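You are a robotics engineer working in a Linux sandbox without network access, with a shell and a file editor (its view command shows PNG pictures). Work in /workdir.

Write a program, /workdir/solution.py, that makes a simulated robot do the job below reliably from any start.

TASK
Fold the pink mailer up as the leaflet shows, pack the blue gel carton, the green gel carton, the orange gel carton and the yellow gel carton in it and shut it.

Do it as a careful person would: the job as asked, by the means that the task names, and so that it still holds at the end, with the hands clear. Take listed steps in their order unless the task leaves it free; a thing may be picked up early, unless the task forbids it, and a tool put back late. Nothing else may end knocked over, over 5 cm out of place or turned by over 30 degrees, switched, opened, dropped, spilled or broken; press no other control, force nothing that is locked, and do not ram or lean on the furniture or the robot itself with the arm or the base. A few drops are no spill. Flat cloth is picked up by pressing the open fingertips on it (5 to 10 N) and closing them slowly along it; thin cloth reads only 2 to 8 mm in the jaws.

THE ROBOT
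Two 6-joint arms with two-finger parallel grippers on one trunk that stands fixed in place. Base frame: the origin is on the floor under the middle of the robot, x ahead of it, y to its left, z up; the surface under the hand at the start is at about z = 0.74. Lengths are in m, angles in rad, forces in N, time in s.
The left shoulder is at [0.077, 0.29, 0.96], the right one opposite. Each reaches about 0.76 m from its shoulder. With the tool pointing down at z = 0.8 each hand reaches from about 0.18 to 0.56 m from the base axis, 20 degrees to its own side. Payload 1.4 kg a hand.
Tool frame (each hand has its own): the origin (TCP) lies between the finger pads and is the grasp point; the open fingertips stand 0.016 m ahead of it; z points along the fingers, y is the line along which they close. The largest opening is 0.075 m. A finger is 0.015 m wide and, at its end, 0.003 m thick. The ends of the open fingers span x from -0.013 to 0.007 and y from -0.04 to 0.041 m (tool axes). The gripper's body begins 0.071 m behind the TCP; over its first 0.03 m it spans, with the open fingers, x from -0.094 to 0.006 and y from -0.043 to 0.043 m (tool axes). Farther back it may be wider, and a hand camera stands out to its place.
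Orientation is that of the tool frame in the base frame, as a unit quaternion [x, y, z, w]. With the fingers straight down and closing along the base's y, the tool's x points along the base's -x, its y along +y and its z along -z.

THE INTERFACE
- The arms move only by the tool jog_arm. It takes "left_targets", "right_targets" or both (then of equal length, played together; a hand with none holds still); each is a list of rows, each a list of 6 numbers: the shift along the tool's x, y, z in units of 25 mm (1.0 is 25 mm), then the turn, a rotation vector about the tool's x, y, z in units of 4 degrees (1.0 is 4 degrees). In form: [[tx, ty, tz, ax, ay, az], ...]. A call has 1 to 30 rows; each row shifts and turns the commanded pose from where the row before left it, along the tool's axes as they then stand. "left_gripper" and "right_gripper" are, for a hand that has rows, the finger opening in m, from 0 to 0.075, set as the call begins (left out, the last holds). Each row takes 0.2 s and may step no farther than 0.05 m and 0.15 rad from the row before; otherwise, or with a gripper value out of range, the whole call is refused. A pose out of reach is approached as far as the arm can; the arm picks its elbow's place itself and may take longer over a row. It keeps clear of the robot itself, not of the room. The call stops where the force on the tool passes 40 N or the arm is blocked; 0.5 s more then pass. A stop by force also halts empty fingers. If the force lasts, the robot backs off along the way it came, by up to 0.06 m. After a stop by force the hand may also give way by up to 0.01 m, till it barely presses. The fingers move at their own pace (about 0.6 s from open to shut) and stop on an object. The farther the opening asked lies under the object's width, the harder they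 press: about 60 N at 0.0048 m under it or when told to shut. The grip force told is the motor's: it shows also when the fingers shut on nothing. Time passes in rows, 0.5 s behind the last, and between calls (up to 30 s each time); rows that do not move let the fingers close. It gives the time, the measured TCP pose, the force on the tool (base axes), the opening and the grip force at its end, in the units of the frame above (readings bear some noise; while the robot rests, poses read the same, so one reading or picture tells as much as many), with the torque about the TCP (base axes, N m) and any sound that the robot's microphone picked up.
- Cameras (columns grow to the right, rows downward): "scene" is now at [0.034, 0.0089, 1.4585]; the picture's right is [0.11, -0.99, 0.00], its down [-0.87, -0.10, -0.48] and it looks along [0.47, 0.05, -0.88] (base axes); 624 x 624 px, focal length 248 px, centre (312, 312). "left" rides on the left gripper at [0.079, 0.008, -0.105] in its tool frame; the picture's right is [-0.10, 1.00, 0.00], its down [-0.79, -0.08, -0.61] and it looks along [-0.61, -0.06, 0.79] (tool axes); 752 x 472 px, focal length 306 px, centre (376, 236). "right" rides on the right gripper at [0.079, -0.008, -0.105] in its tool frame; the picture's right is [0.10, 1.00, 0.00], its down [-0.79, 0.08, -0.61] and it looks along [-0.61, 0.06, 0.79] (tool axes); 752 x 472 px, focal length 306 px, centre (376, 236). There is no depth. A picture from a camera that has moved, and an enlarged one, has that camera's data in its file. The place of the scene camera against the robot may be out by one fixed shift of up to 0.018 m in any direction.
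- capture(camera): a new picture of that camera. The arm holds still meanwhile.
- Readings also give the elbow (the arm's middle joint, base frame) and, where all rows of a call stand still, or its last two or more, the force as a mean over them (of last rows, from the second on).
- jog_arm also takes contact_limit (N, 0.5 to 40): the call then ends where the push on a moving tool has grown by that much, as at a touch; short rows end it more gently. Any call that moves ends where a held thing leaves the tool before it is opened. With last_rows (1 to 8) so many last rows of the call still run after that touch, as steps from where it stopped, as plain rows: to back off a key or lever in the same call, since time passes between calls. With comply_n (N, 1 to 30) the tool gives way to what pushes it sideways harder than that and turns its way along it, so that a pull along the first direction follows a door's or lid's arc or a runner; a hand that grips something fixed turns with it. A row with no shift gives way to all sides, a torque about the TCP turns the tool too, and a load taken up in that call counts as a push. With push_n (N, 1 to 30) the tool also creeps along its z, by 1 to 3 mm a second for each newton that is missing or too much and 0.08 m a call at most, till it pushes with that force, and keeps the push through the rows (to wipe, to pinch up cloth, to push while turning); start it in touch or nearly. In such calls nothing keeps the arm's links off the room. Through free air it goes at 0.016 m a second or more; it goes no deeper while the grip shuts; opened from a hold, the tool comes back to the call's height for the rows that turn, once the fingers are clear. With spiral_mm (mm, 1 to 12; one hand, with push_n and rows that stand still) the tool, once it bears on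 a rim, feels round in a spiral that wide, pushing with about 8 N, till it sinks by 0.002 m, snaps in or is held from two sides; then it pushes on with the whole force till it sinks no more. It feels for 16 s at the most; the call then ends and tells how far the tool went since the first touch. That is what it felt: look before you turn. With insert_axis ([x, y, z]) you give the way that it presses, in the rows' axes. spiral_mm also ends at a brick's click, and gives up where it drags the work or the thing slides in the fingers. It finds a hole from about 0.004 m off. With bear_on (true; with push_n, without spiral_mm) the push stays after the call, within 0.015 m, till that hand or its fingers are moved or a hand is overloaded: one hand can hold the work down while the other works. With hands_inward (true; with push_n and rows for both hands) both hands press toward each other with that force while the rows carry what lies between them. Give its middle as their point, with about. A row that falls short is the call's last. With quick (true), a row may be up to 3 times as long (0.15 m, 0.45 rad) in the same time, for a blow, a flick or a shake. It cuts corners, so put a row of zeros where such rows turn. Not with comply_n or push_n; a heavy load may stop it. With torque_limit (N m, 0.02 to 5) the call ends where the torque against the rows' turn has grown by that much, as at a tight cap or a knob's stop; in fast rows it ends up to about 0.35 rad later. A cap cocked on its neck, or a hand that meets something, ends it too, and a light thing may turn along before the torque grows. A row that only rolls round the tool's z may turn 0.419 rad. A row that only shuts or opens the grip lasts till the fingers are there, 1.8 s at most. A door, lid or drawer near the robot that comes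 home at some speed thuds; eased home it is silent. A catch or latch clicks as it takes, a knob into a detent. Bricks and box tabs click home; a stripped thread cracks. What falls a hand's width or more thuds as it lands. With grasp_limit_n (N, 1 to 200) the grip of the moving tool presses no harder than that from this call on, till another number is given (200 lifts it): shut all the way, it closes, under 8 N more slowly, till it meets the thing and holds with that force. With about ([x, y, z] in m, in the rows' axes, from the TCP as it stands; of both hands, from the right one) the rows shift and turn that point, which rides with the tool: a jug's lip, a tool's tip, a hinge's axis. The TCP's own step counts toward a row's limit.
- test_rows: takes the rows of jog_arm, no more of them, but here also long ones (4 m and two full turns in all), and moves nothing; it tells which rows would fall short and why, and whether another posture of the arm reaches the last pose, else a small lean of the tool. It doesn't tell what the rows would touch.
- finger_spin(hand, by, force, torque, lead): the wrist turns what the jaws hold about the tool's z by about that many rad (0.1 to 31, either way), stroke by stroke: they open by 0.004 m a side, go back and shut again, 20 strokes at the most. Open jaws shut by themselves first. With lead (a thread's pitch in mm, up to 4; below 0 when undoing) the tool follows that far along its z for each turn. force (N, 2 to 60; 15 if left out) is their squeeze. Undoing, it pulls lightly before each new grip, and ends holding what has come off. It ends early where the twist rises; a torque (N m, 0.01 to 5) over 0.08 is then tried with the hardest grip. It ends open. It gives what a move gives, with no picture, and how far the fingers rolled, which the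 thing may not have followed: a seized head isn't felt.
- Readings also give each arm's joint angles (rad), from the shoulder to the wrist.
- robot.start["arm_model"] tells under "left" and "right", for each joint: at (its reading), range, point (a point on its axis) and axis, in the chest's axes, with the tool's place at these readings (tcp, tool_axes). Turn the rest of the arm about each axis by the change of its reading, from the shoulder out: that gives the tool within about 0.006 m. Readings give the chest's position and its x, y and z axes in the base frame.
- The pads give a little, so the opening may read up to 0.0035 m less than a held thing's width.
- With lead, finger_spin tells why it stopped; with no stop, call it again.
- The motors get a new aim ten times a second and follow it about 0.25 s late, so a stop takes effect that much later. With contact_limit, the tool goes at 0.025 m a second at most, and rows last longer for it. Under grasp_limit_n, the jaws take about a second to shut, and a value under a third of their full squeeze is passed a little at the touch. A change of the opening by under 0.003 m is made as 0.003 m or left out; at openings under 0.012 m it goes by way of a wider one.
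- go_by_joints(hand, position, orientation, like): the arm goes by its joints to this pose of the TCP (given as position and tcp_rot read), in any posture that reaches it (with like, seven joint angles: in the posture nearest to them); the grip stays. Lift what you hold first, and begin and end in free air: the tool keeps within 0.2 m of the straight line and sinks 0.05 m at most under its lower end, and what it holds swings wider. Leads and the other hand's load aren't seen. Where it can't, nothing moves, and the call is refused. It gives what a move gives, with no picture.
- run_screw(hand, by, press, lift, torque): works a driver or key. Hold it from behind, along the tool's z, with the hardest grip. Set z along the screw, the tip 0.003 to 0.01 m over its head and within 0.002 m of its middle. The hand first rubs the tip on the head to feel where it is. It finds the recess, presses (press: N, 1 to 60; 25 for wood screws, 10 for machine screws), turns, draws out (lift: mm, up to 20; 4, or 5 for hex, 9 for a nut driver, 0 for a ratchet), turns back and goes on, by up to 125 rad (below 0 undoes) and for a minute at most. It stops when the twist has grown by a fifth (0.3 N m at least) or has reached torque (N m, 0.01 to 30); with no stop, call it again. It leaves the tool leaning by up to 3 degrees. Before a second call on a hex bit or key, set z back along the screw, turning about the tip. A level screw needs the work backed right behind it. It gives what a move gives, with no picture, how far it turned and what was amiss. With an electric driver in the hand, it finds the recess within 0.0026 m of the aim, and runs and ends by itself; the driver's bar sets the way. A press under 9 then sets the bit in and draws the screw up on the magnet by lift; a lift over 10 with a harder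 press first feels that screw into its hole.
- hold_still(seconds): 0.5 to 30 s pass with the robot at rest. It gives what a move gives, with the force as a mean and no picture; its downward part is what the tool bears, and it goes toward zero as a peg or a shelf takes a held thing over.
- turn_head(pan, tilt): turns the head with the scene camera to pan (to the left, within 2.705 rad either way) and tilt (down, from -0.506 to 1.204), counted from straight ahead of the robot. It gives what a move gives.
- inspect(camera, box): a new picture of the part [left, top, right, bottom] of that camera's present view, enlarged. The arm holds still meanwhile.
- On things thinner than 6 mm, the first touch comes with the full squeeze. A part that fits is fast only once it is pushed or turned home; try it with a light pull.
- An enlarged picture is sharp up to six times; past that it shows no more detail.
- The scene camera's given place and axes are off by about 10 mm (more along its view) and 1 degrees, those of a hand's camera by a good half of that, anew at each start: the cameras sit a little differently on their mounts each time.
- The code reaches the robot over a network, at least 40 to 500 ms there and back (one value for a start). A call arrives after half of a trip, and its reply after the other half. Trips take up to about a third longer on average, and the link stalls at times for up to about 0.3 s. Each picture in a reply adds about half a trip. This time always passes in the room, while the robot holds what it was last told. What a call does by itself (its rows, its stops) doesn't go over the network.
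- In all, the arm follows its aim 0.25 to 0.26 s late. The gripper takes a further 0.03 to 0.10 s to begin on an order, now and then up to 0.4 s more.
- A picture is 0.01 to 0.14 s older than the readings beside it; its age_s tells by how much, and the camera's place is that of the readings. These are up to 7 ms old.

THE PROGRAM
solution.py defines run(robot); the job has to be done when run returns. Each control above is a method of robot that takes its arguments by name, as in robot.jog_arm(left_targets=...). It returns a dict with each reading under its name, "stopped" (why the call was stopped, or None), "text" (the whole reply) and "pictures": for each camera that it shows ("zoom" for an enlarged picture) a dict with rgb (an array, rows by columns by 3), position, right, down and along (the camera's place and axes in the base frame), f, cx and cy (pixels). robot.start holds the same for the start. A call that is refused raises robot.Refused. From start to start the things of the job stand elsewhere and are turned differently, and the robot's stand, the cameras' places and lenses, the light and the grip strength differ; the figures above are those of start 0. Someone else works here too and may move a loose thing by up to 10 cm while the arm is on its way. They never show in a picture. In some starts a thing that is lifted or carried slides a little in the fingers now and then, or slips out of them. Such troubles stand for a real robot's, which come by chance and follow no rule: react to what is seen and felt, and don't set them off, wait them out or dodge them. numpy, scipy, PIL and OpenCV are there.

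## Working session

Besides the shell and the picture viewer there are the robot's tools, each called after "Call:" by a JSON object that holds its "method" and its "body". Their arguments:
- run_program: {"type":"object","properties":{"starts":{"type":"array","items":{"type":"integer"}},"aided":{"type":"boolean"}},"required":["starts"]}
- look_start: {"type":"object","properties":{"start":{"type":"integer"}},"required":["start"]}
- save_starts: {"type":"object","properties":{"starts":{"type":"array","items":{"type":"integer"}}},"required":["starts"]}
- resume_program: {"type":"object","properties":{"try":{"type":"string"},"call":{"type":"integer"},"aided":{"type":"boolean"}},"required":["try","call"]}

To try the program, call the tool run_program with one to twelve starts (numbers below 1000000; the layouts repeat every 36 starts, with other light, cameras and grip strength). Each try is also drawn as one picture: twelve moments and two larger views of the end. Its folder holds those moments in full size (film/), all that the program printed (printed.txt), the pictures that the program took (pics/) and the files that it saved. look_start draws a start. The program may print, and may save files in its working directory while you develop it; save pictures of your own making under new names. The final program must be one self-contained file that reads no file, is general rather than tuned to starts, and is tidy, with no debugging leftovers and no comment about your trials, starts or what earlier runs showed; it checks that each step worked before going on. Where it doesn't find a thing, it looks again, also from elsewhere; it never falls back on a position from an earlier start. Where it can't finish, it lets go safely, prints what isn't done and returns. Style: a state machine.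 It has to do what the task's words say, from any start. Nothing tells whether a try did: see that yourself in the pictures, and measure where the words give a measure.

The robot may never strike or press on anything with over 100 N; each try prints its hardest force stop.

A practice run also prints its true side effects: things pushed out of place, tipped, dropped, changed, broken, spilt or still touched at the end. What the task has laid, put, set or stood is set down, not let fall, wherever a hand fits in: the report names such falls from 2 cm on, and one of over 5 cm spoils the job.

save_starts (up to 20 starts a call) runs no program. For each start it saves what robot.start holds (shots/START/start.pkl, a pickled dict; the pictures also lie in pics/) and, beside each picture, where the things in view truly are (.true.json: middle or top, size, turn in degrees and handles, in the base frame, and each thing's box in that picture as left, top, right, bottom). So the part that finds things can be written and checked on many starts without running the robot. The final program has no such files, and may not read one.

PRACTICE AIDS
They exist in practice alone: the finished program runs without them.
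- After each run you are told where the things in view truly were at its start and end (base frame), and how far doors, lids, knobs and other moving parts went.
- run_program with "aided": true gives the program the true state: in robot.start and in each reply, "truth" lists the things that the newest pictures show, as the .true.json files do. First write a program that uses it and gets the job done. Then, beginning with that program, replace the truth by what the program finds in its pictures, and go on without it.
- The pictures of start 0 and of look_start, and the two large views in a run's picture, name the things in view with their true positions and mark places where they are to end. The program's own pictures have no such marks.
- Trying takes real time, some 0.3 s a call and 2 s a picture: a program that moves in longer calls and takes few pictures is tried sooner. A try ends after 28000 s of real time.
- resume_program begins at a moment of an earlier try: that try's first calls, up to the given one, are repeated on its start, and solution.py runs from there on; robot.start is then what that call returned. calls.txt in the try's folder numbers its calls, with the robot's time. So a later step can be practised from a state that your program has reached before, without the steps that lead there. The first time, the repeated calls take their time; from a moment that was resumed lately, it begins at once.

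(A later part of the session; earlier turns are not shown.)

```bash
cd /workdir && cat src/37_moves.py
```

```text
# ---------------------------------------------------------------- the tracks of the single folds

OVERFOLD, STANDING = 140 * DEG, 60 * DEG
HOLD_PRESS, CINCH_PRESS, SEAT_PRESS, DRAG_PRESS, DRAG_GAP = 18.0, 11.0, 11.0, 7.0, 72.0
FINGER_BACK = np.array([-30.0, 0.0, -16.0])
CREASE = 1.3
PRY_BACK, PINCH_DEPTH = 4.0, 18.0


def kept(angle):
    """The angle that a crease springs back to from a fold."""
    return 0.64 * (angle - 10 * DEG)


def combinations(*choices):
    return [column.ravel() for column in np.meshgrid(*choices, indexing='ij')]


def tip_reach(axes, normal):
    """How far a fingertip stands out from its middle in some direction."""
    x, y, z = np.moveaxis(normal @ axes, -1, 0)
    return (5.0 * abs(x) + 1.5 * abs(y) + 1.5 * (1 + z))[..., None]


def on_outside(mailer, name, flat, axes):
    """Where the shut fingertips are when they lie at a point behind a panel and the fingers touch its face or edge.

    Also gives how far the tips then stand off the panel.
    """
    panel, balls = PANELS[name], hand_balls(0, FINE_FINGER)[:2 * len(FINE_FINGER)]
    local = np.reshape(flat, (-1, 1, 3)) + (balls[:, :3] - TIP) @ np.swapaxes(mailer.frames[name][1].T @ axes, -1, -2)
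    beyond = np.maximum((local @ panel.normals.T - panel.offsets).max(-1), 0)
    radii = balls[:, 3]
    depth = np.where(beyond < radii, local[..., 2] + np.sqrt(np.maximum(radii ** 2 - beyond ** 2, 0)), 0).max(-1)
    return mailer.point(name, flat - np.multiply.outer(depth + BOARD / 2, UP)), depth


def panel_spot(name, out, along):
    """The flat point of a panel that lies so far out from its crease and at that place along it."""
    panel = PANELS[name]
    return panel.hinge + np.multiply.outer(out, panel.outward) + np.multiply.outer(along, abs(panel.axis))


def jaw_axes(closing, pointing, sign, lean):
    """Tools that close along a line and, from pointing one way, lean about that line."""
    y = np.multiply.outer(sign, closing)
    z = np.multiply.outer(np.cos(lean), pointing) + np.multiply.outer(np.sin(lean), np.cross(closing, pointing))
    return np.stack([np.cross(y, z), y, z], -1)


def pry_press(squeeze, roll):
    """How hard the inner finger has to press; less once the rising panel keeps it from sliding."""
    return (squeeze + 2.5) * np.interp(roll, [20 * DEG, 45 * DEG], [1.0, 0.72])


def pry_track(angles, name, length, places, top, squeeze=20.0):
    """One finger presses the parent just behind the crease, the other takes the edge, and the hand rolls over."""
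    mailer, panel, rest = at_origin(angles), PANELS[name], angles.get(name, 0.0)
    sign, lean, along = combinations([1, -1], np.arange(-30, 31, 7.5) * DEG, places)
    axes = jaw_axes(panel.outward, -UP, sign, lean)
    width = length * np.cos(rest) + BOARD / 2 * np.sin(rest) + PRY_BACK
    anchor = panel_spot(name, -PRY_BACK, along) + UP * (TABLE + BOARD + 5.5 * abs(np.sin(lean))[:, None])
    held = [other for other in PANELS if name in (other, PANELS[other].parent) and other != 'lid']

    def station(roll, angle, gap, back=0.0, **more):
        rolled = turn(roll * panel.axis)
        return Station(mailer.folded({name: angle}), anchor + rolled @ (panel.outward * gap / 2 + UP * back),
                       rolled @ axes, gap, held=held, **more)

    level = -BOARD / width if rest < 5 * DEG else 0.0
    stations = [station(level, rest, width + 4, 30 + 2 * length * np.sin(rest), touch=False, cost=8 * lean ** 2),
                station(level, rest, width + 4, 3)]
    inner = np.outer(sign, (0, -width / 2, 0))
    stations += [station(roll, rest + roll - level, width, force=-UP * pry_press(squeeze, roll), spot=TIP + inner)
                 for roll in np.linspace(level, top, 6)]
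    stations += [station(top, kept(rest + top), width + 4, back, touch=back < 10) for back in (2, 35)]
    return Track(stations, name=name, width=width, inner=inner, top=top, squeeze=squeeze)


def hold_track(shapes, spots):
    """The shut fingers press on the base while the mailer takes some shapes."""
    ways = GRID[(GRID[:, 2, 2] < -0.45) & (np.arange(len(GRID)) % 2 == 0)]
    axes = np.tile(ways, (len(spots), 1, 1))
    tips = np.repeat([(u, v, TABLE + BOARD) for u, v in spots], len(ways), 0) + UP * tip_reach(axes, UP)
    pressing = Station(shapes[0], tips, axes, force=-UP * HOLD_PRESS)
    pressing.allow_for(shapes[1:])
    above = [Station(shape, tips + UP * 25, axes, touch=False) for shape in (shapes[0], shapes[-1])]
    return Track([above[0], Station(shapes[0], tips + UP * 2, axes), pressing, above[1]])


def ear_names(side):
    return [f'{SIDES[side]} {wall} ear' for wall in ('front', 'back')]


def cinch_track(angles, side):
    """The slanted backs of the open fingers press on two ears and close, which stands the front and back walls up."""
    mailer, ears, spots = at_origin(angles), ear_names(side), []
    for ear, end in zip(ears, (-1, 1)):
        edge = np.c_[np.array(EAR_SHAPE[3:5]) * (side, end), (0, 0)]
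        spots.append(edge[0] + np.interp(44.0, end * mailer.point(ear, edge)[:, 1], (0, 1)) * (edge[1] - edge[0]))
    upright = {'front': 94 * DEG, 'back': 94 * DEG, **dict.fromkeys(ears, 92 * DEG)}
    sign, lean, swing = combinations([1, -1], np.array([32, 36, 40]) * DEG, np.array([-8, 0, 8]) * DEG)
    stations = []
    for share in np.linspace(0, 1, 6):
        shape = mailer.folded({name: angles[name] + share * (angle - angles[name]) for name, angle in upright.items()})
        near, far = (shape.point(ear, spot) for ear, spot in zip(ears, spots))
        closing = unit((far - near) * (0, 1, 1))
        axes = about(2, swing) @ jaw_axes(closing, unit(closing * closing[2] - UP), sign, sign * lean)
        tips, gap = (near + far) / 2 + axes @ (TIP - FINGER_BACK), min(np.linalg.norm(far - near) - 14, 75.0)
        if not stations:
            stations = [Station(shape, tips + UP * 40, axes, gap, touch=False, cost=10 * (lean - 38 * DEG) ** 2 + 10 * swing ** 2),
                        Station(shape, tips + UP * 10, axes, gap, held=ears)]
        stations.append(Station(shape, tips, axes, gap, held=ears, force=-UP * CINCH_PRESS, spot=FINGER_BACK))
    return Track(stations + [Station(shape, tips + UP * 45, axes, gap, touch=False)])


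def free_track(stations, **facts):
    return Track(stations, GRID_NEIGHBOURS, GRID_STEP_COST, **facts)


def push_station(mailer, name, spot, moments=None, away=0.0, back=0.0, deepest=14.0):
    """The shut fingers touch the outside of a panel and bend some creases, or stand away from it or drawn back."""
    tips, depth = on_outside(mailer, name, spot, GRID)
    force = np.zeros(3)
    if moments:
        rates = [np.cross(mailer.way(crease, PANELS[crease].axis), mailer.point(name, spot) - mailer.point(crease, PANELS[crease].hinge))
                 for crease in moments]
        force = np.linalg.lstsq(rates, list(moments.values()), rcond=None)[0]
        force = force if len(moments) > 1 else mailer.way(name, UP) * (force @ force) / (force @ mailer.way(name, UP) + 1e-9)
    return Station(mailer, tips - away * mailer.way(name, UP) - back * GRID[:, :, 2], GRID, touch=not back, force=force,
                   held=[] if away else [name], cost=0.3 * shortfall(-depth, -0.4 * deepest, -deepest))


def stroke_stations(shapes, name, spots, moments, deepest=14.0):
    """The shut fingers come to a panel, push it through some shapes and go away."""
    return ([push_station(shapes[0], name, spots[0], away=16.0, back=25.0), push_station(shapes[0], name, spots[0], away=8.0)]
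            + [push_station(*each[:1], name, *each[1:], deepest=deepest) for each in zip(shapes, spots, moments)]
            + [push_station(shapes[-1], name, spots[-1], away=10.0, back=25.0)])


def fold_angles(first, last):
    """The angles of a crease on the way to a fold and, in three steps, back to where it then rests."""
    return np.r_[np.linspace(first, last, 2 + int((last - first) / (14 * DEG))), np.linspace(last, kept(last), 4)[1:]]


def crease_moments(name, angles, rest):
    """The moment of a panel's crease while it goes through some angles; it grows no further once the crease gives."""
    outline, panel = PANELS[name].outline, PANELS[name]
    length = np.ptp(outline[abs((outline - panel.hinge) @ panel.outward) < 0.1] @ panel.axis)
    most = np.maximum(np.maximum.accumulate(angles), rest / 0.64 + 10 * DEG)
    return CREASE * length * (angles - kept(most)) / (most - kept(most))


def ear_track(angles, name, last):
    """The shut fingers come in behind an ear, push it over and let it spring back.

    They slide down the ear as it turns inward, which keeps its wall from being pushed over.
    """
    mailer, wall, folds = at_origin(angles), PANELS[name].parent, fold_angles(angles[name], last)
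    heights = np.interp(np.maximum.accumulate(folds), [70 * DEG, 130 * DEG, 150 * DEG], [34.0, 20.0, 16.0])
    spots = panel_spot(name, np.full(len(folds), 52.0), PANELS[wall].outward[1] * (HALF_DEPTH + heights))
    shapes = [mailer.folded({name: angle}) for angle in folds]
    stations = stroke_stations(shapes, name, spots, [{name: moment} for moment in crease_moments(name, folds, angles[name])])
    if wall == 'back':
        for station in stations:
            station.allow_for([station.mailer.folded({wall: angles[wall] + sway * DEG}) for sway in (-8, 8)], [name, wall])
    return free_track(stations)


def stepping(count, steps, reach=1):
    """Neighbours and their costs for ways whose last choice, one of some steps, may change from station to station."""
    index = np.arange(count)[:, None]
    change = np.clip(index % steps + np.arange(-reach, reach + 1), 0, steps - 1) - index % steps
    return index + change, 0.02 * change ** 2


def pinch_ways(name, edges, pointing, slants, bends=(0.0,)):
    """Ways to pinch a panel by its faces, coming in over one of some edge points and bending its crease some more.

    Gives two functions of the mailer's shape: the fingertips and tools that pinch, and the stations that lead there.
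    """
    panel, edges = PANELS[name], np.c_[edges, np.zeros(len(edges))]
    sign, slant, index, bend = combinations([1, -1], slants, np.arange(len(edges)), bends)
    grip = jaw_axes(UP, pointing, sign, slant)

    def pinch(shape, depth=PINCH_DEPTH):
        origin, axes = shape.frames[name]
        bent = axes @ turn(np.multiply.outer(bend, panel.axis))
        return origin + axes @ panel.hinge + apply(bent, edges[index] + depth * grip[:, :, 2] - panel.hinge), bent @ grip

    def lead_in(lying, pinched, cost=0.0):
        axes = pinch(pinched)[1]
        tips = lying.point(name, edges[index]) + PINCH_DEPTH * axes[:, :, 2] + 12 * sign[:, None] * axes[:, :, 1]
        return [Station(lying, tips - 40 * axes[:, :, 2], axes, 42.0, touch=False),
                Station(lying, tips, axes, 42.0, cost=cost)]

    return pinch, lead_in, bend


def wall_stations(shapes, name, pinch, held, costs):
    """A pinched wall goes through some shapes; the hand presses the base on the table, which takes the crease's moment."""
    angles = np.array([shape.angles[name] for shape in shapes])
    moments = crease_moments(name, angles, 0.0)
    panel, stations = PANELS[name], []
    for shape, moment, cost in zip(shapes, moments, costs):
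        tips, axes = pinch(shape)
        press = 3 + moment / 80
        along = np.outer(np.clip(tips[:, 0], -90, 90), (1, 0, 0))
        centre = shape.point('base', panel.hinge + along - moment / press * panel.outward)
        stations.append(Station(shape, tips, axes, BOARD, held=held, force=-UP * press, cost=cost,
                                spot=TIP + apply(np.swapaxes(axes, 1, 2), centre - tips)))
    return stations + [Station(shape, *pinch(shape), 30.0, held=held),
                       Station(shape, *pinch(shape, -30.0), 30.0, touch=False)]


def front_track(angles, lead, last):
    """The fingers come down over the edge of the front wall, pinch it and fold it over."""
    mailer, edges = at_origin(angles), [(u, -LID_AT) for u in (-80, -45, 45, 80)]
    pinch, lead_in, _ = pinch_ways('front', edges, (0, 1, 0), np.arange(-60, 61, 10) * DEG)
    shapes = [mailer.folded({'front': angle}) for angle in fold_angles(angles['front'] + lead, last)]
    return Track(lead_in(mailer, shapes[0]) + wall_stations(shapes, 'front', pinch, ['front'], np.zeros(len(shapes))))


def back_track(angles, side, lead, last):
    """The fingers pinch a back ear that stands off the table, and straighten it while they fold the back wall."""
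    mailer, ear, bends = at_origin(angles), f'{SIDES[side]} back ear', np.arange(-20, 71, 10) * DEG
    edges = [(side * u, v) for u, v in ((142, 125), (151, 120), (159, 116), (167, 108), (167, 96))]
    slants = np.r_[32:60:4, 60:101:8] * DEG
    pinch, lead_in, bend = pinch_ways(ear, edges, (0, -1, 0), -side * slants, bends)
    shapes = [mailer.folded({'back': angle, ear: 0.0}) for angle in fold_angles(angles['back'] + lead, last)]
    costs = [np.where(bend > 4 * max(90 * DEG - shape.angles['back'], 0) + DEG, np.inf, 0.3 * bend ** 2)
             for shape in shapes]
    stations = lead_in(mailer, shapes[0], shortfall(-abs(bend - angles[ear]), -15 * DEG, -45 * DEG))
    stations += wall_stations(shapes, 'back', pinch, ['back', ear], costs)
    return Track(stations, *stepping(len(bend), len(bends), 2), bend=bend)


def flap_names(side):
    return [f'{SIDES[side]} {part}' for part in ('outer', 'top', 'inner')]


def flap_ways(side):
    """Upright tools that close across a side flap, their places along it and their costs."""
    sign, lean, along = combinations([1, -1], np.arange(-40, 41, 8) * DEG, [-30.0, -20.0, -10.0, 0.0, 10.0])
    return jaw_axes(np.array([side, 0.0, 0.0]), -UP, sign, lean), along, lean ** 2


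def under(mailer, name, out, along, axes):
    """Where a fingertip is when it touches the outside of a panel."""
    normal = mailer.way(name, UP)
    return mailer.point(name, panel_spot(name, out, along)) - normal * (BOARD / 2 + tip_reach(axes, normal))


def flap_shape(mailer, side, degrees):
    return mailer.folded(dict(zip(flap_names(side), np.array(degrees) * DEG)))


# Angles of the outer wall, its top and the inner wall; how far out on the last the finger lies; its push; the tool's tilt.
LIFT = [(8, 5, 28, 53, 0.8, 52), (22, 8, 32, 51, 1.6, 52), (43, 9, 34, 49, 1.8, 50), (63, 9, 35, 48, 1.9, 47),
        (79, 9, 35, 48, 2.0, 44), (88, 10, 37, 48, 2.3, 42), (76, 7, 31, 48, 1.5, 44), (63, 3, 25, 48, 0.8, 46),
        (51, 0, 19, 48, 0, 48)]
ROLL = [(58, 53, 15, 34, 0.7, 54), (70, 55, 16, 34, 1.1, 53), (79, 53, 16, 34, 0.8, 50), (88, 51, 15, 34, 0.7, 45),
        (90, 64, 21, 34, 2.6, 37), (90, 76, 28, 34, 4.2, 28), (90, 86, 36, 35, 5.0, 17), (90, 88, 52, 42, 4.0, 6),
        (90, 88, 62, 48, 3.4, 0), (90, 86, 76, 50, 3.4, 0), (90, 70, 110, 51, 0, 0)]
CURL_DEPTH = 6.5


def lift_track(angles, side, steepness):
    """The shut fingers go under a side flap and stand its outer wall up."""
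    names = flap_names(side)
    mailer, inner, (upright, along, cost) = at_origin(angles), names[2], flap_ways(side)
< truncated 52 characters >os(angles[inner]), []
    axes = turn(-steepness * LIFT[0][-1] * DEG * panel.axis) @ upright
    for out, height in ((edge + 26, 24), (edge + 14, 4), (edge - 8, 2.5)):
        tips = panel_spot(inner, out, along) + UP * (TABLE + height + tip_reach(axes, UP))
        stations.append(Station(mailer, tips, axes, touch=height < 20, held=names if out < edge else [], cost=cost))
    for *folds, out, push, tilt in LIFT:
        shape, axes = flap_shape(mailer, side, folds), turn(-steepness * tilt * DEG * panel.axis) @ upright
        tips = under(shape, inner, out, along, axes)
        stations.append(Station(shape, tips, axes, held=names, force=push * shape.way(inner, UP)))
    return Track(stations + [Station(shape, tips + 20 * panel.outward - 20 * axes[:, :, 2], axes, touch=False)])


def curl_track(angles, side, last):
    """The fingers take a raised side flap down to its top strip, so that only the strip's outer crease can give."""
    names = outer, top, inner = flap_names(side)
    mailer, panel = at_origin(angles), PANELS[inner]
    sign, slant, along = combinations([1, -1], np.arange(-32, 33, 8) * DEG, [-40.0, -20.0, 0.0, 20.0, 40.0])
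    grip = jaw_axes(UP, -panel.outward, sign, slant)

    def pinch(shape, back=0.0):
        axes = shape.frames[inner][1] @ grip
        return shape.point(inner, panel_spot(inner, 5.5 * abs(np.sin(slant)) - CURL_DEPTH, along)) - back * axes[:, :, 2], axes

    stations = [Station(mailer, *pinch(mailer, 90.0), 28.0, touch=False, cost=4 * slant ** 2),
                Station(mailer, *pinch(mailer), 28.0, held=names)]
    folds = fold_angles(angles[top] + angles[inner] - 8 * DEG, last)
    for angle, moment in zip(folds, crease_moments(top, folds, angles[top])):
        shape = mailer.folded({outer: angles[outer] - 0.12 * (angle - folds[0]), top: angle, inner: 8 * DEG})
        tips, axes = pinch(shape)
        foot = shape.point(outer, panel_spot(outer, np.zeros(len(along)), along))
        stations.append(Station(shape, tips, axes, BOARD, held=names, spot=TIP + apply(np.swapaxes(axes, 1, 2), foot - tips),
                                force=-UP * 0.9 * moment / (WALL * np.cos(shape.angles[outer]))))
    return Track(stations + [Station(shape, *pinch(shape), 20.0, held=names),
                             Station(shape, *pinch(shape, 90.0), 20.0, touch=False)])


def roll_track(angles, side, steepness):
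    """One finger stands the outer wall up; the other rolls the curled flap over the ears and down inside."""
    names = outer, top, inner = flap_names(side)
    mailer, panel, (upright, along, cost) = at_origin(angles), PANELS[inner], flap_ways(side)
    held = names + ear_names(side)
    rest = [angles[name] / DEG for name in names]
    stations = []
    for *folds, out, push, tilt in [(*rest, 34, 0.0, 54)] + ROLL:
        shape = flap_shape(mailer, side, folds)
        tilted = turn(-tilt * DEG * np.interp(sum(folds), [130, 190], [steepness, 1]) * panel.axis)
        axes, across, normal = tilted @ upright, tilted @ panel.outward, shape.way(outer, UP)
        tips, gap, prop = under(shape, inner, out, along, axes), 44.0, 0.0
        if folds[0] > 65:
            gap = (BOARD / 2 + (tips.mean(0) - shape.point(outer, PANELS[outer].hinge)) @ normal) / -(across @ normal)
            prop = (3.9 * (folds[0] - 46) - push * (out + WALL * np.cos(sum(folds[1:]) * DEG))) / 58 * (push > 0)
        tips = tips + across * gap / 2
        if not stations:
            away = -shape.way(inner, UP)
            stations = [Station(shape, tips + 15 * away - 30 * axes[:, :, 2], axes, gap, touch=False, cost=cost),
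                        Station(shape, tips + 8 * away, axes, gap)]
        stations.append(Station(shape, tips, axes, gap, held=held, force=push * shape.way(inner, UP) + prop * normal))
    return Track(stations + [Station(shape, tips - UP * 8, axes, gap, held=held, force=-UP * SEAT_PRESS),
                             Station(shape, tips, axes, 24.0, held=held), Station(shape, tips + UP * 70, axes, 24.0, touch=False)])


def pinch_drag(angles):
    """The fingers come down over the standing front wall and pinch it."""
    mailer, edges = at_origin(angles), [(u, -LID_AT) for u in (-70, -40, 40, 70)]
    pinch = pinch_ways('front', edges, (0, 1, 0), np.arange(-50, 51, 10) * DEG)[0]
    return [Station(mailer, *pinch(mailer, -25.0), 30.0, touch=False), Station(mailer, *pinch(mailer), 30.0, held=['front']),
            Station(mailer, *pinch(mailer), BOARD, held=['front'])]


def press_drag(angles):
    """The open fingertips press on the card, which sticks to them better than to the table."""
    mailer, depths = at_origin(angles), [-20.0, 20.0] + [100.0, 170.0] * int(angles['back'] < 4 * DEG)
    u, v, twist, lean = combinations([-55.0, 0.0, 55.0], depths, np.arange(0, 360, 24) * DEG, np.arange(-36, 37, 18) * DEG)
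    axes = about(2, twist) @ about(1, np.pi + lean)
    tips, cost = np.c_[u, v, TABLE + BOARD + tip_reach(axes, UP)], 1.5 + lean ** 2 + (u / 150) ** 2 + (v / 200) ** 2
    return [Station(mailer, tips + UP * 35, axes, DRAG_GAP, touch=False, cost=cost),
            Station(mailer, tips + UP * 4, axes, DRAG_GAP), Station(mailer, tips, axes, DRAG_GAP, force=-UP * DRAG_PRESS)]


def wing_track(angles, side, last):
    """The shut fingers push a wing of the standing lid over; the lid gives way a little meanwhile."""
    mailer, name = at_origin(angles), f'{SIDES[side]} wing'
    folds = fold_angles(angles[name], last)
    moments = crease_moments(name, folds, angles[name])
    leans = 10 * DEG * np.cos(folds) * moments / moments.max()
    shapes = [mailer.folded({name: angle, 'lid': angles['lid'] + lean}) for angle, lean in zip(folds, leans)]
    return free_track(stroke_stations(shapes, name, [panel_spot(name, 42.0, 190.0)] * len(folds), [{name: m} for m in moments]))


def tuck_track(angles, last, lean):
    """The fingers pinch the tuck flap and fold it over; they push the lid back, since the wrist can't turn that far."""
    mailer, folds, stations = at_origin(angles), fold_angles(angles['tuck'], last), []
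    ways = [pinch_ways('tuck', [(side * u, v) for u, v in ((0, 315), (40, 315), (71, 315), (83, 311.5), (90, 303.5))],
                       (0, -1, 0), -side * np.arange(0, 81, 10) * DEG)[0] for side in SIDES]

    def pinch(shape, depth=PINCH_DEPTH):
        return [np.concatenate(parts) for parts in zip(*(way(shape, depth) for way in ways))]

    flat = (pinch(mailer)[0] - mailer.frames['tuck'][0]) @ mailer.frames['tuck'][1]
    cost = shortfall(-(flat @ PANELS['tuck'].normals.T - PANELS['tuck'].offsets).max(1), 13.0, 7.0)
    leans = np.r_[np.interp(folds[:-3], [last - 2 * lean, last], [-angles['lid'], lean]), np.linspace(lean, kept(lean), 4)[1:]]
    for fold, back, own, lid in zip(folds, leans, crease_moments('tuck', folds, angles['tuck']), crease_moments('lid', leans, 0.0)):
        shape = mailer.folded({'tuck': fold, 'lid': -back})
        tips, axes = pinch(shape)
        centre = shape.point('lid', panel_spot('lid', np.full(len(flat), LID_DEPTH * lid / max(own + lid, 1.0)), flat[:, 0]))
        stations.append(Station(shape, tips, axes, BOARD, held=['tuck'], force=-(own + lid) / LID_DEPTH * shape.way('lid', UP),
                                spot=TIP + apply(np.swapaxes(axes, 1, 2), centre - tips)))
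    return Track([Station(mailer, *pinch(mailer, -30.0), 30.0, touch=False, cost=cost), Station(mailer, *pinch(mailer), 30.0, held=['tuck'])]
                 + stations + [Station(shape, *pinch(shape), 30.0, held=['tuck']), Station(shape, *pinch(shape, -30.0), 30.0, touch=False)])


# Angles of the lid and the tuck flap; how far behind their crease one finger lies on the lid; the angle between the
# lid and the line of closing; the opening; the pushes on the lid and on the flap.
CLOSING = [(15, 106, 22, 77, 42.5, 2.4, 3.8), (33, 108, 29, 67, 42.5, 2.8, 4.1), (50, 112, 37, 60, 42.5, 3.8, 4.8),
           (61, 114, 40, 55, 42.5, 5.0, 5.3), (71, 114, 45, 38.5, 42.5, 6.0, 6.5), (77, 97, 32, 22, 62, 5.0, 0),
           (85, 92, 30, 16, 62, 6.0, 0), (92, 88, 30, 10, 62, 7.0, 0), (90, 90, 30, 12, 62, 0, 0)]


def closing_track(angles):
    """The open fingers straddle the crease of the tuck flap; one brings the lid down, the other keeps the flap bent in."""
    mailer, first = at_origin(angles), angles['lid'] / DEG + 9
    sign, along, lean = combinations([1, -1], [-40.0, -20.0, 0.0, 20.0, 40.0], np.arange(-56, 57, 8) * DEG)
    rows = [row for row in CLOSING if row[0] > first + 8]
    start = [np.interp(first, [-5] + [row[0] for row in CLOSING], [value] + [row[k] for row in CLOSING])
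             for k, value in enumerate((-5, 106, 16.3, 84, 42.5, 2.4, 3.8))]
    stations = []
    for lid, tuck, behind, slope, gap, on_lid, on_tuck in [(first, *start[1:])] + rows:
        shape = mailer.folded({'lid': lid * DEG, 'tuck': tuck * DEG})
        closing = shape.way('lid', (0, np.cos(slope * DEG), np.sin(slope * DEG)))
        axes = jaw_axes(closing, shape.way('lid', (0, -np.sin(slope * DEG), np.cos(slope * DEG))), sign, lean)
        corner = 5.5 * abs(np.sin(lean))[:, None] * shape.way('lid', (0, np.sin(slope * DEG), -np.cos(slope * DEG)))
        tips = shape.point('lid', panel_spot('lid', LID_DEPTH - behind, along) - UP * BOARD / 2) + closing * gap / 2 + corner
        if not stations:
            out = np.linalg.norm(tips[0] - corner[0] + closing * gap / 2 - shape.point('tuck', panel_spot('tuck', 0.0, along[0])))
            spot = panel_spot('tuck', out, 0.0)
            for share in (0, 0.5):
                early = mailer.folded({name: angles[name] + share * (shape.angles[name] - angles[name]) for name in ('lid', 'tuck')})
                place = tips + early.point('tuck', spot) - shape.point('tuck', spot) - 4 * closing
                if not share:
                    stations = [Station(early, place - 12 * early.way('tuck', UP) - 22 * axes[:, :, 2], axes, gap + 8, touch=False),
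                                Station(early, place - 7 * early.way('tuck', UP), axes, gap + 8, cost=(along / 60) ** 2)]
                stations.append(Station(early, place, axes, gap + 8, held=['tuck'], force=share * on_tuck * early.way('tuck', UP)))
        stations.append(Station(shape, tips, axes, gap, held=['lid', 'tuck'], cost=0.1 * lean ** 2,
                                force=on_lid * shape.way('lid', UP) + on_tuck * shape.way('tuck', UP)))
    return Track(stations + [Station(shape, tips + UP * 45, axes, gap, touch=False)], *stepping(len(lean), 15))


def shut_track(angles):
    """The fingertips press the lid down."""
    mailer, shut = at_origin(angles), np.pi - angles['back']
    lids = np.r_[np.linspace(angles['lid'], shut + 2 * DEG, 5), shut + np.array([1, 0, -3]) * DEG]
    shapes = [mailer.folded({'lid': angle, 'tuck': 95 * DEG}) for angle in lids]
    moments = [{'lid': 115.0 * push} for push in (1, 4, 5, 6, 10, 6, 2, 0)]
    return free_track(stroke_stations(shapes, 'lid', [panel_spot('lid', 115.0, 0.0)] * len(shapes), moments, 7.0))


CARTON = np.array([85.0, 36.0, 36.0])
CARTON_PLACES = [(68.0, 12 * DEG), (-68.0, -12 * DEG), (23.0, 0.0), (-23.0, 0.0)]
CARTON_GAP, CARTON_DEPTH, CARTON_GRIP, RAKE = 52.0, 16.0, 8.0, 55.0
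FETCH_GRIPS = [-24.0, -12.0, 0.0, 12.0], np.arange(-24, 25, 8) * DEG
CARTON_BALLS = np.array([(x, 0, 0, 24) for x in (-26, 0, 26)], float)


def carton_stations(mailer, carton, shifts, twists):
    """Ways to take a carton by its sides, with the tool leaning along it and twisted round it.

    Gives the stations that lift it, and the fingertips and the tool in the frame of the carton as it is then held.
    """
    end, sign, lean, shift, twist = combinations([0, np.pi], [1, -1], np.arange(0, 57, 7) * DEG, shifts, twists)
    grip = jaw_axes(np.array([0.0, 1.0, 0.0]), -UP, sign, -lean)
    spot = np.outer(shift, (1, 0, 0)) + np.outer(CARTON[2] / 2 - CARTON_DEPTH - 6 * abs(np.sin(twist)), UP)
    lying = mailer.axes.T @ carton.axes @ about(2, end) @ about(0, twist)
    tips, axes = (carton.middle - mailer.place * (1, 1, 0)) @ mailer.axes + apply(lying, spot), lying @ grip
    cost = 4 * twist ** 2 + ((shift - 12 * np.sin(lean)) / 40) ** 2 + 0.2 * lean ** 2
    shape, gap = at_origin(mailer.angles), CARTON_GAP + 20 * np.sin(max(twists))
    return [Station(shape, tips - 25 * axes[:, :, 2] + UP * 30, axes, gap, touch=False, cost=cost), Station(shape, tips, axes, gap),
            Station(shape, tips + UP * 48, axes, CARTON[1], touch=False)], spot, grip, lying


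def pack_track(mailer, carton, place):
    """The fingers take a carton and set it down in the mailer with its length from front to back."""
    stations, spot, grip, _ = carton_stations(mailer, carton, [-12.0, 0.0, 12.0, 24.0], np.array([-10, -5, 0, 5, 10]) * DEG)
    shape, (across, tilt) = stations[0].mailer, CARTON_PLACES[place]
    packed = about(1, -tilt) @ about(2, np.pi / 2)
    middle = np.array([across, -3.0, TABLE + BOARD + CARTON[2] / 2 * (np.cos(tilt) + abs(np.sin(tilt)))])
    tips, axes = middle + spot @ packed.T, packed @ grip
    stations += [Station(shape, tips + offset, axes, gap) for offset, gap in (
        ((-np.sin(tilt) * 40, -8, 78), CARTON[1]), ((-np.sin(tilt) * 20, -3, 42), CARTON[1]), ((0, 0, 0), CARTON[1] + 5),
        (UP * 45 - 35 * axes[:, :, 2], CARTON[1] + 5))]
    return Track(stations, spot=spot, grip=grip)


def fetch_track(mailer, carton, goal, end):
    """The fingers take a carton as best they can, and set it down at a handier place on the table."""
    stations, spot, grip, lying = carton_stations(mailer, carton, *FETCH_GRIPS)
    lying = about(2, goal.heading + end - carton.heading) @ lying
    middle = (goal.middle - mailer.place * (1, 1, 0)) @ mailer.axes
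    tips, axes = middle + apply(lying, spot) + UP * 18 * abs(lying[:, 2, 1:2]), lying @ grip
    stations += [Station(stations[0].mailer, tips + offset, axes, gap) for offset, gap in (
        (UP * 45, CARTON[1]), (UP * 20, CARTON[1]), (0, stations[0].gap), (UP * 30 - 25 * axes[:, :, 2], stations[0].gap))]
    return Track(stations, spot=spot, grip=grip, goal=goal)


def rake_track(mailer, carton, way, distance):
    """The slanted fingers reach over a carton and draw it sideways."""
    back = way * carton.axes[:, 1] @ mailer.axes
    along, shape = np.cross(UP, back), at_origin(mailer.angles)
    sign, slope, swing = combinations([1, -1], np.arange(32, 61, 7) * DEG, np.arange(-40, 41, 10) * DEG)
    pointing = -np.outer(np.cos(slope), back) - np.outer(np.sin(slope), UP) + np.outer(np.tan(swing), along)
    axes = tool_axes(pointing, np.outer(sign, along))
    edge = (carton.middle - mailer.place * (1, 1, 0)) @ mailer.axes + (UP - back) * CARTON[2] / 2
    tips = edge + 17 * axes[:, :, 2] - np.outer(6 / np.sin(slope), back)
    offsets = [UP * 45 + 10 * back, UP * 10 - 5 * back, -4 * back, distance * back, (distance - 8) * back + UP * 45]
    return Track([Station(shape, tips + offset, axes, cost=swing ** 2 + (slope - 60 * DEG) ** 2) for offset in offsets])
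```

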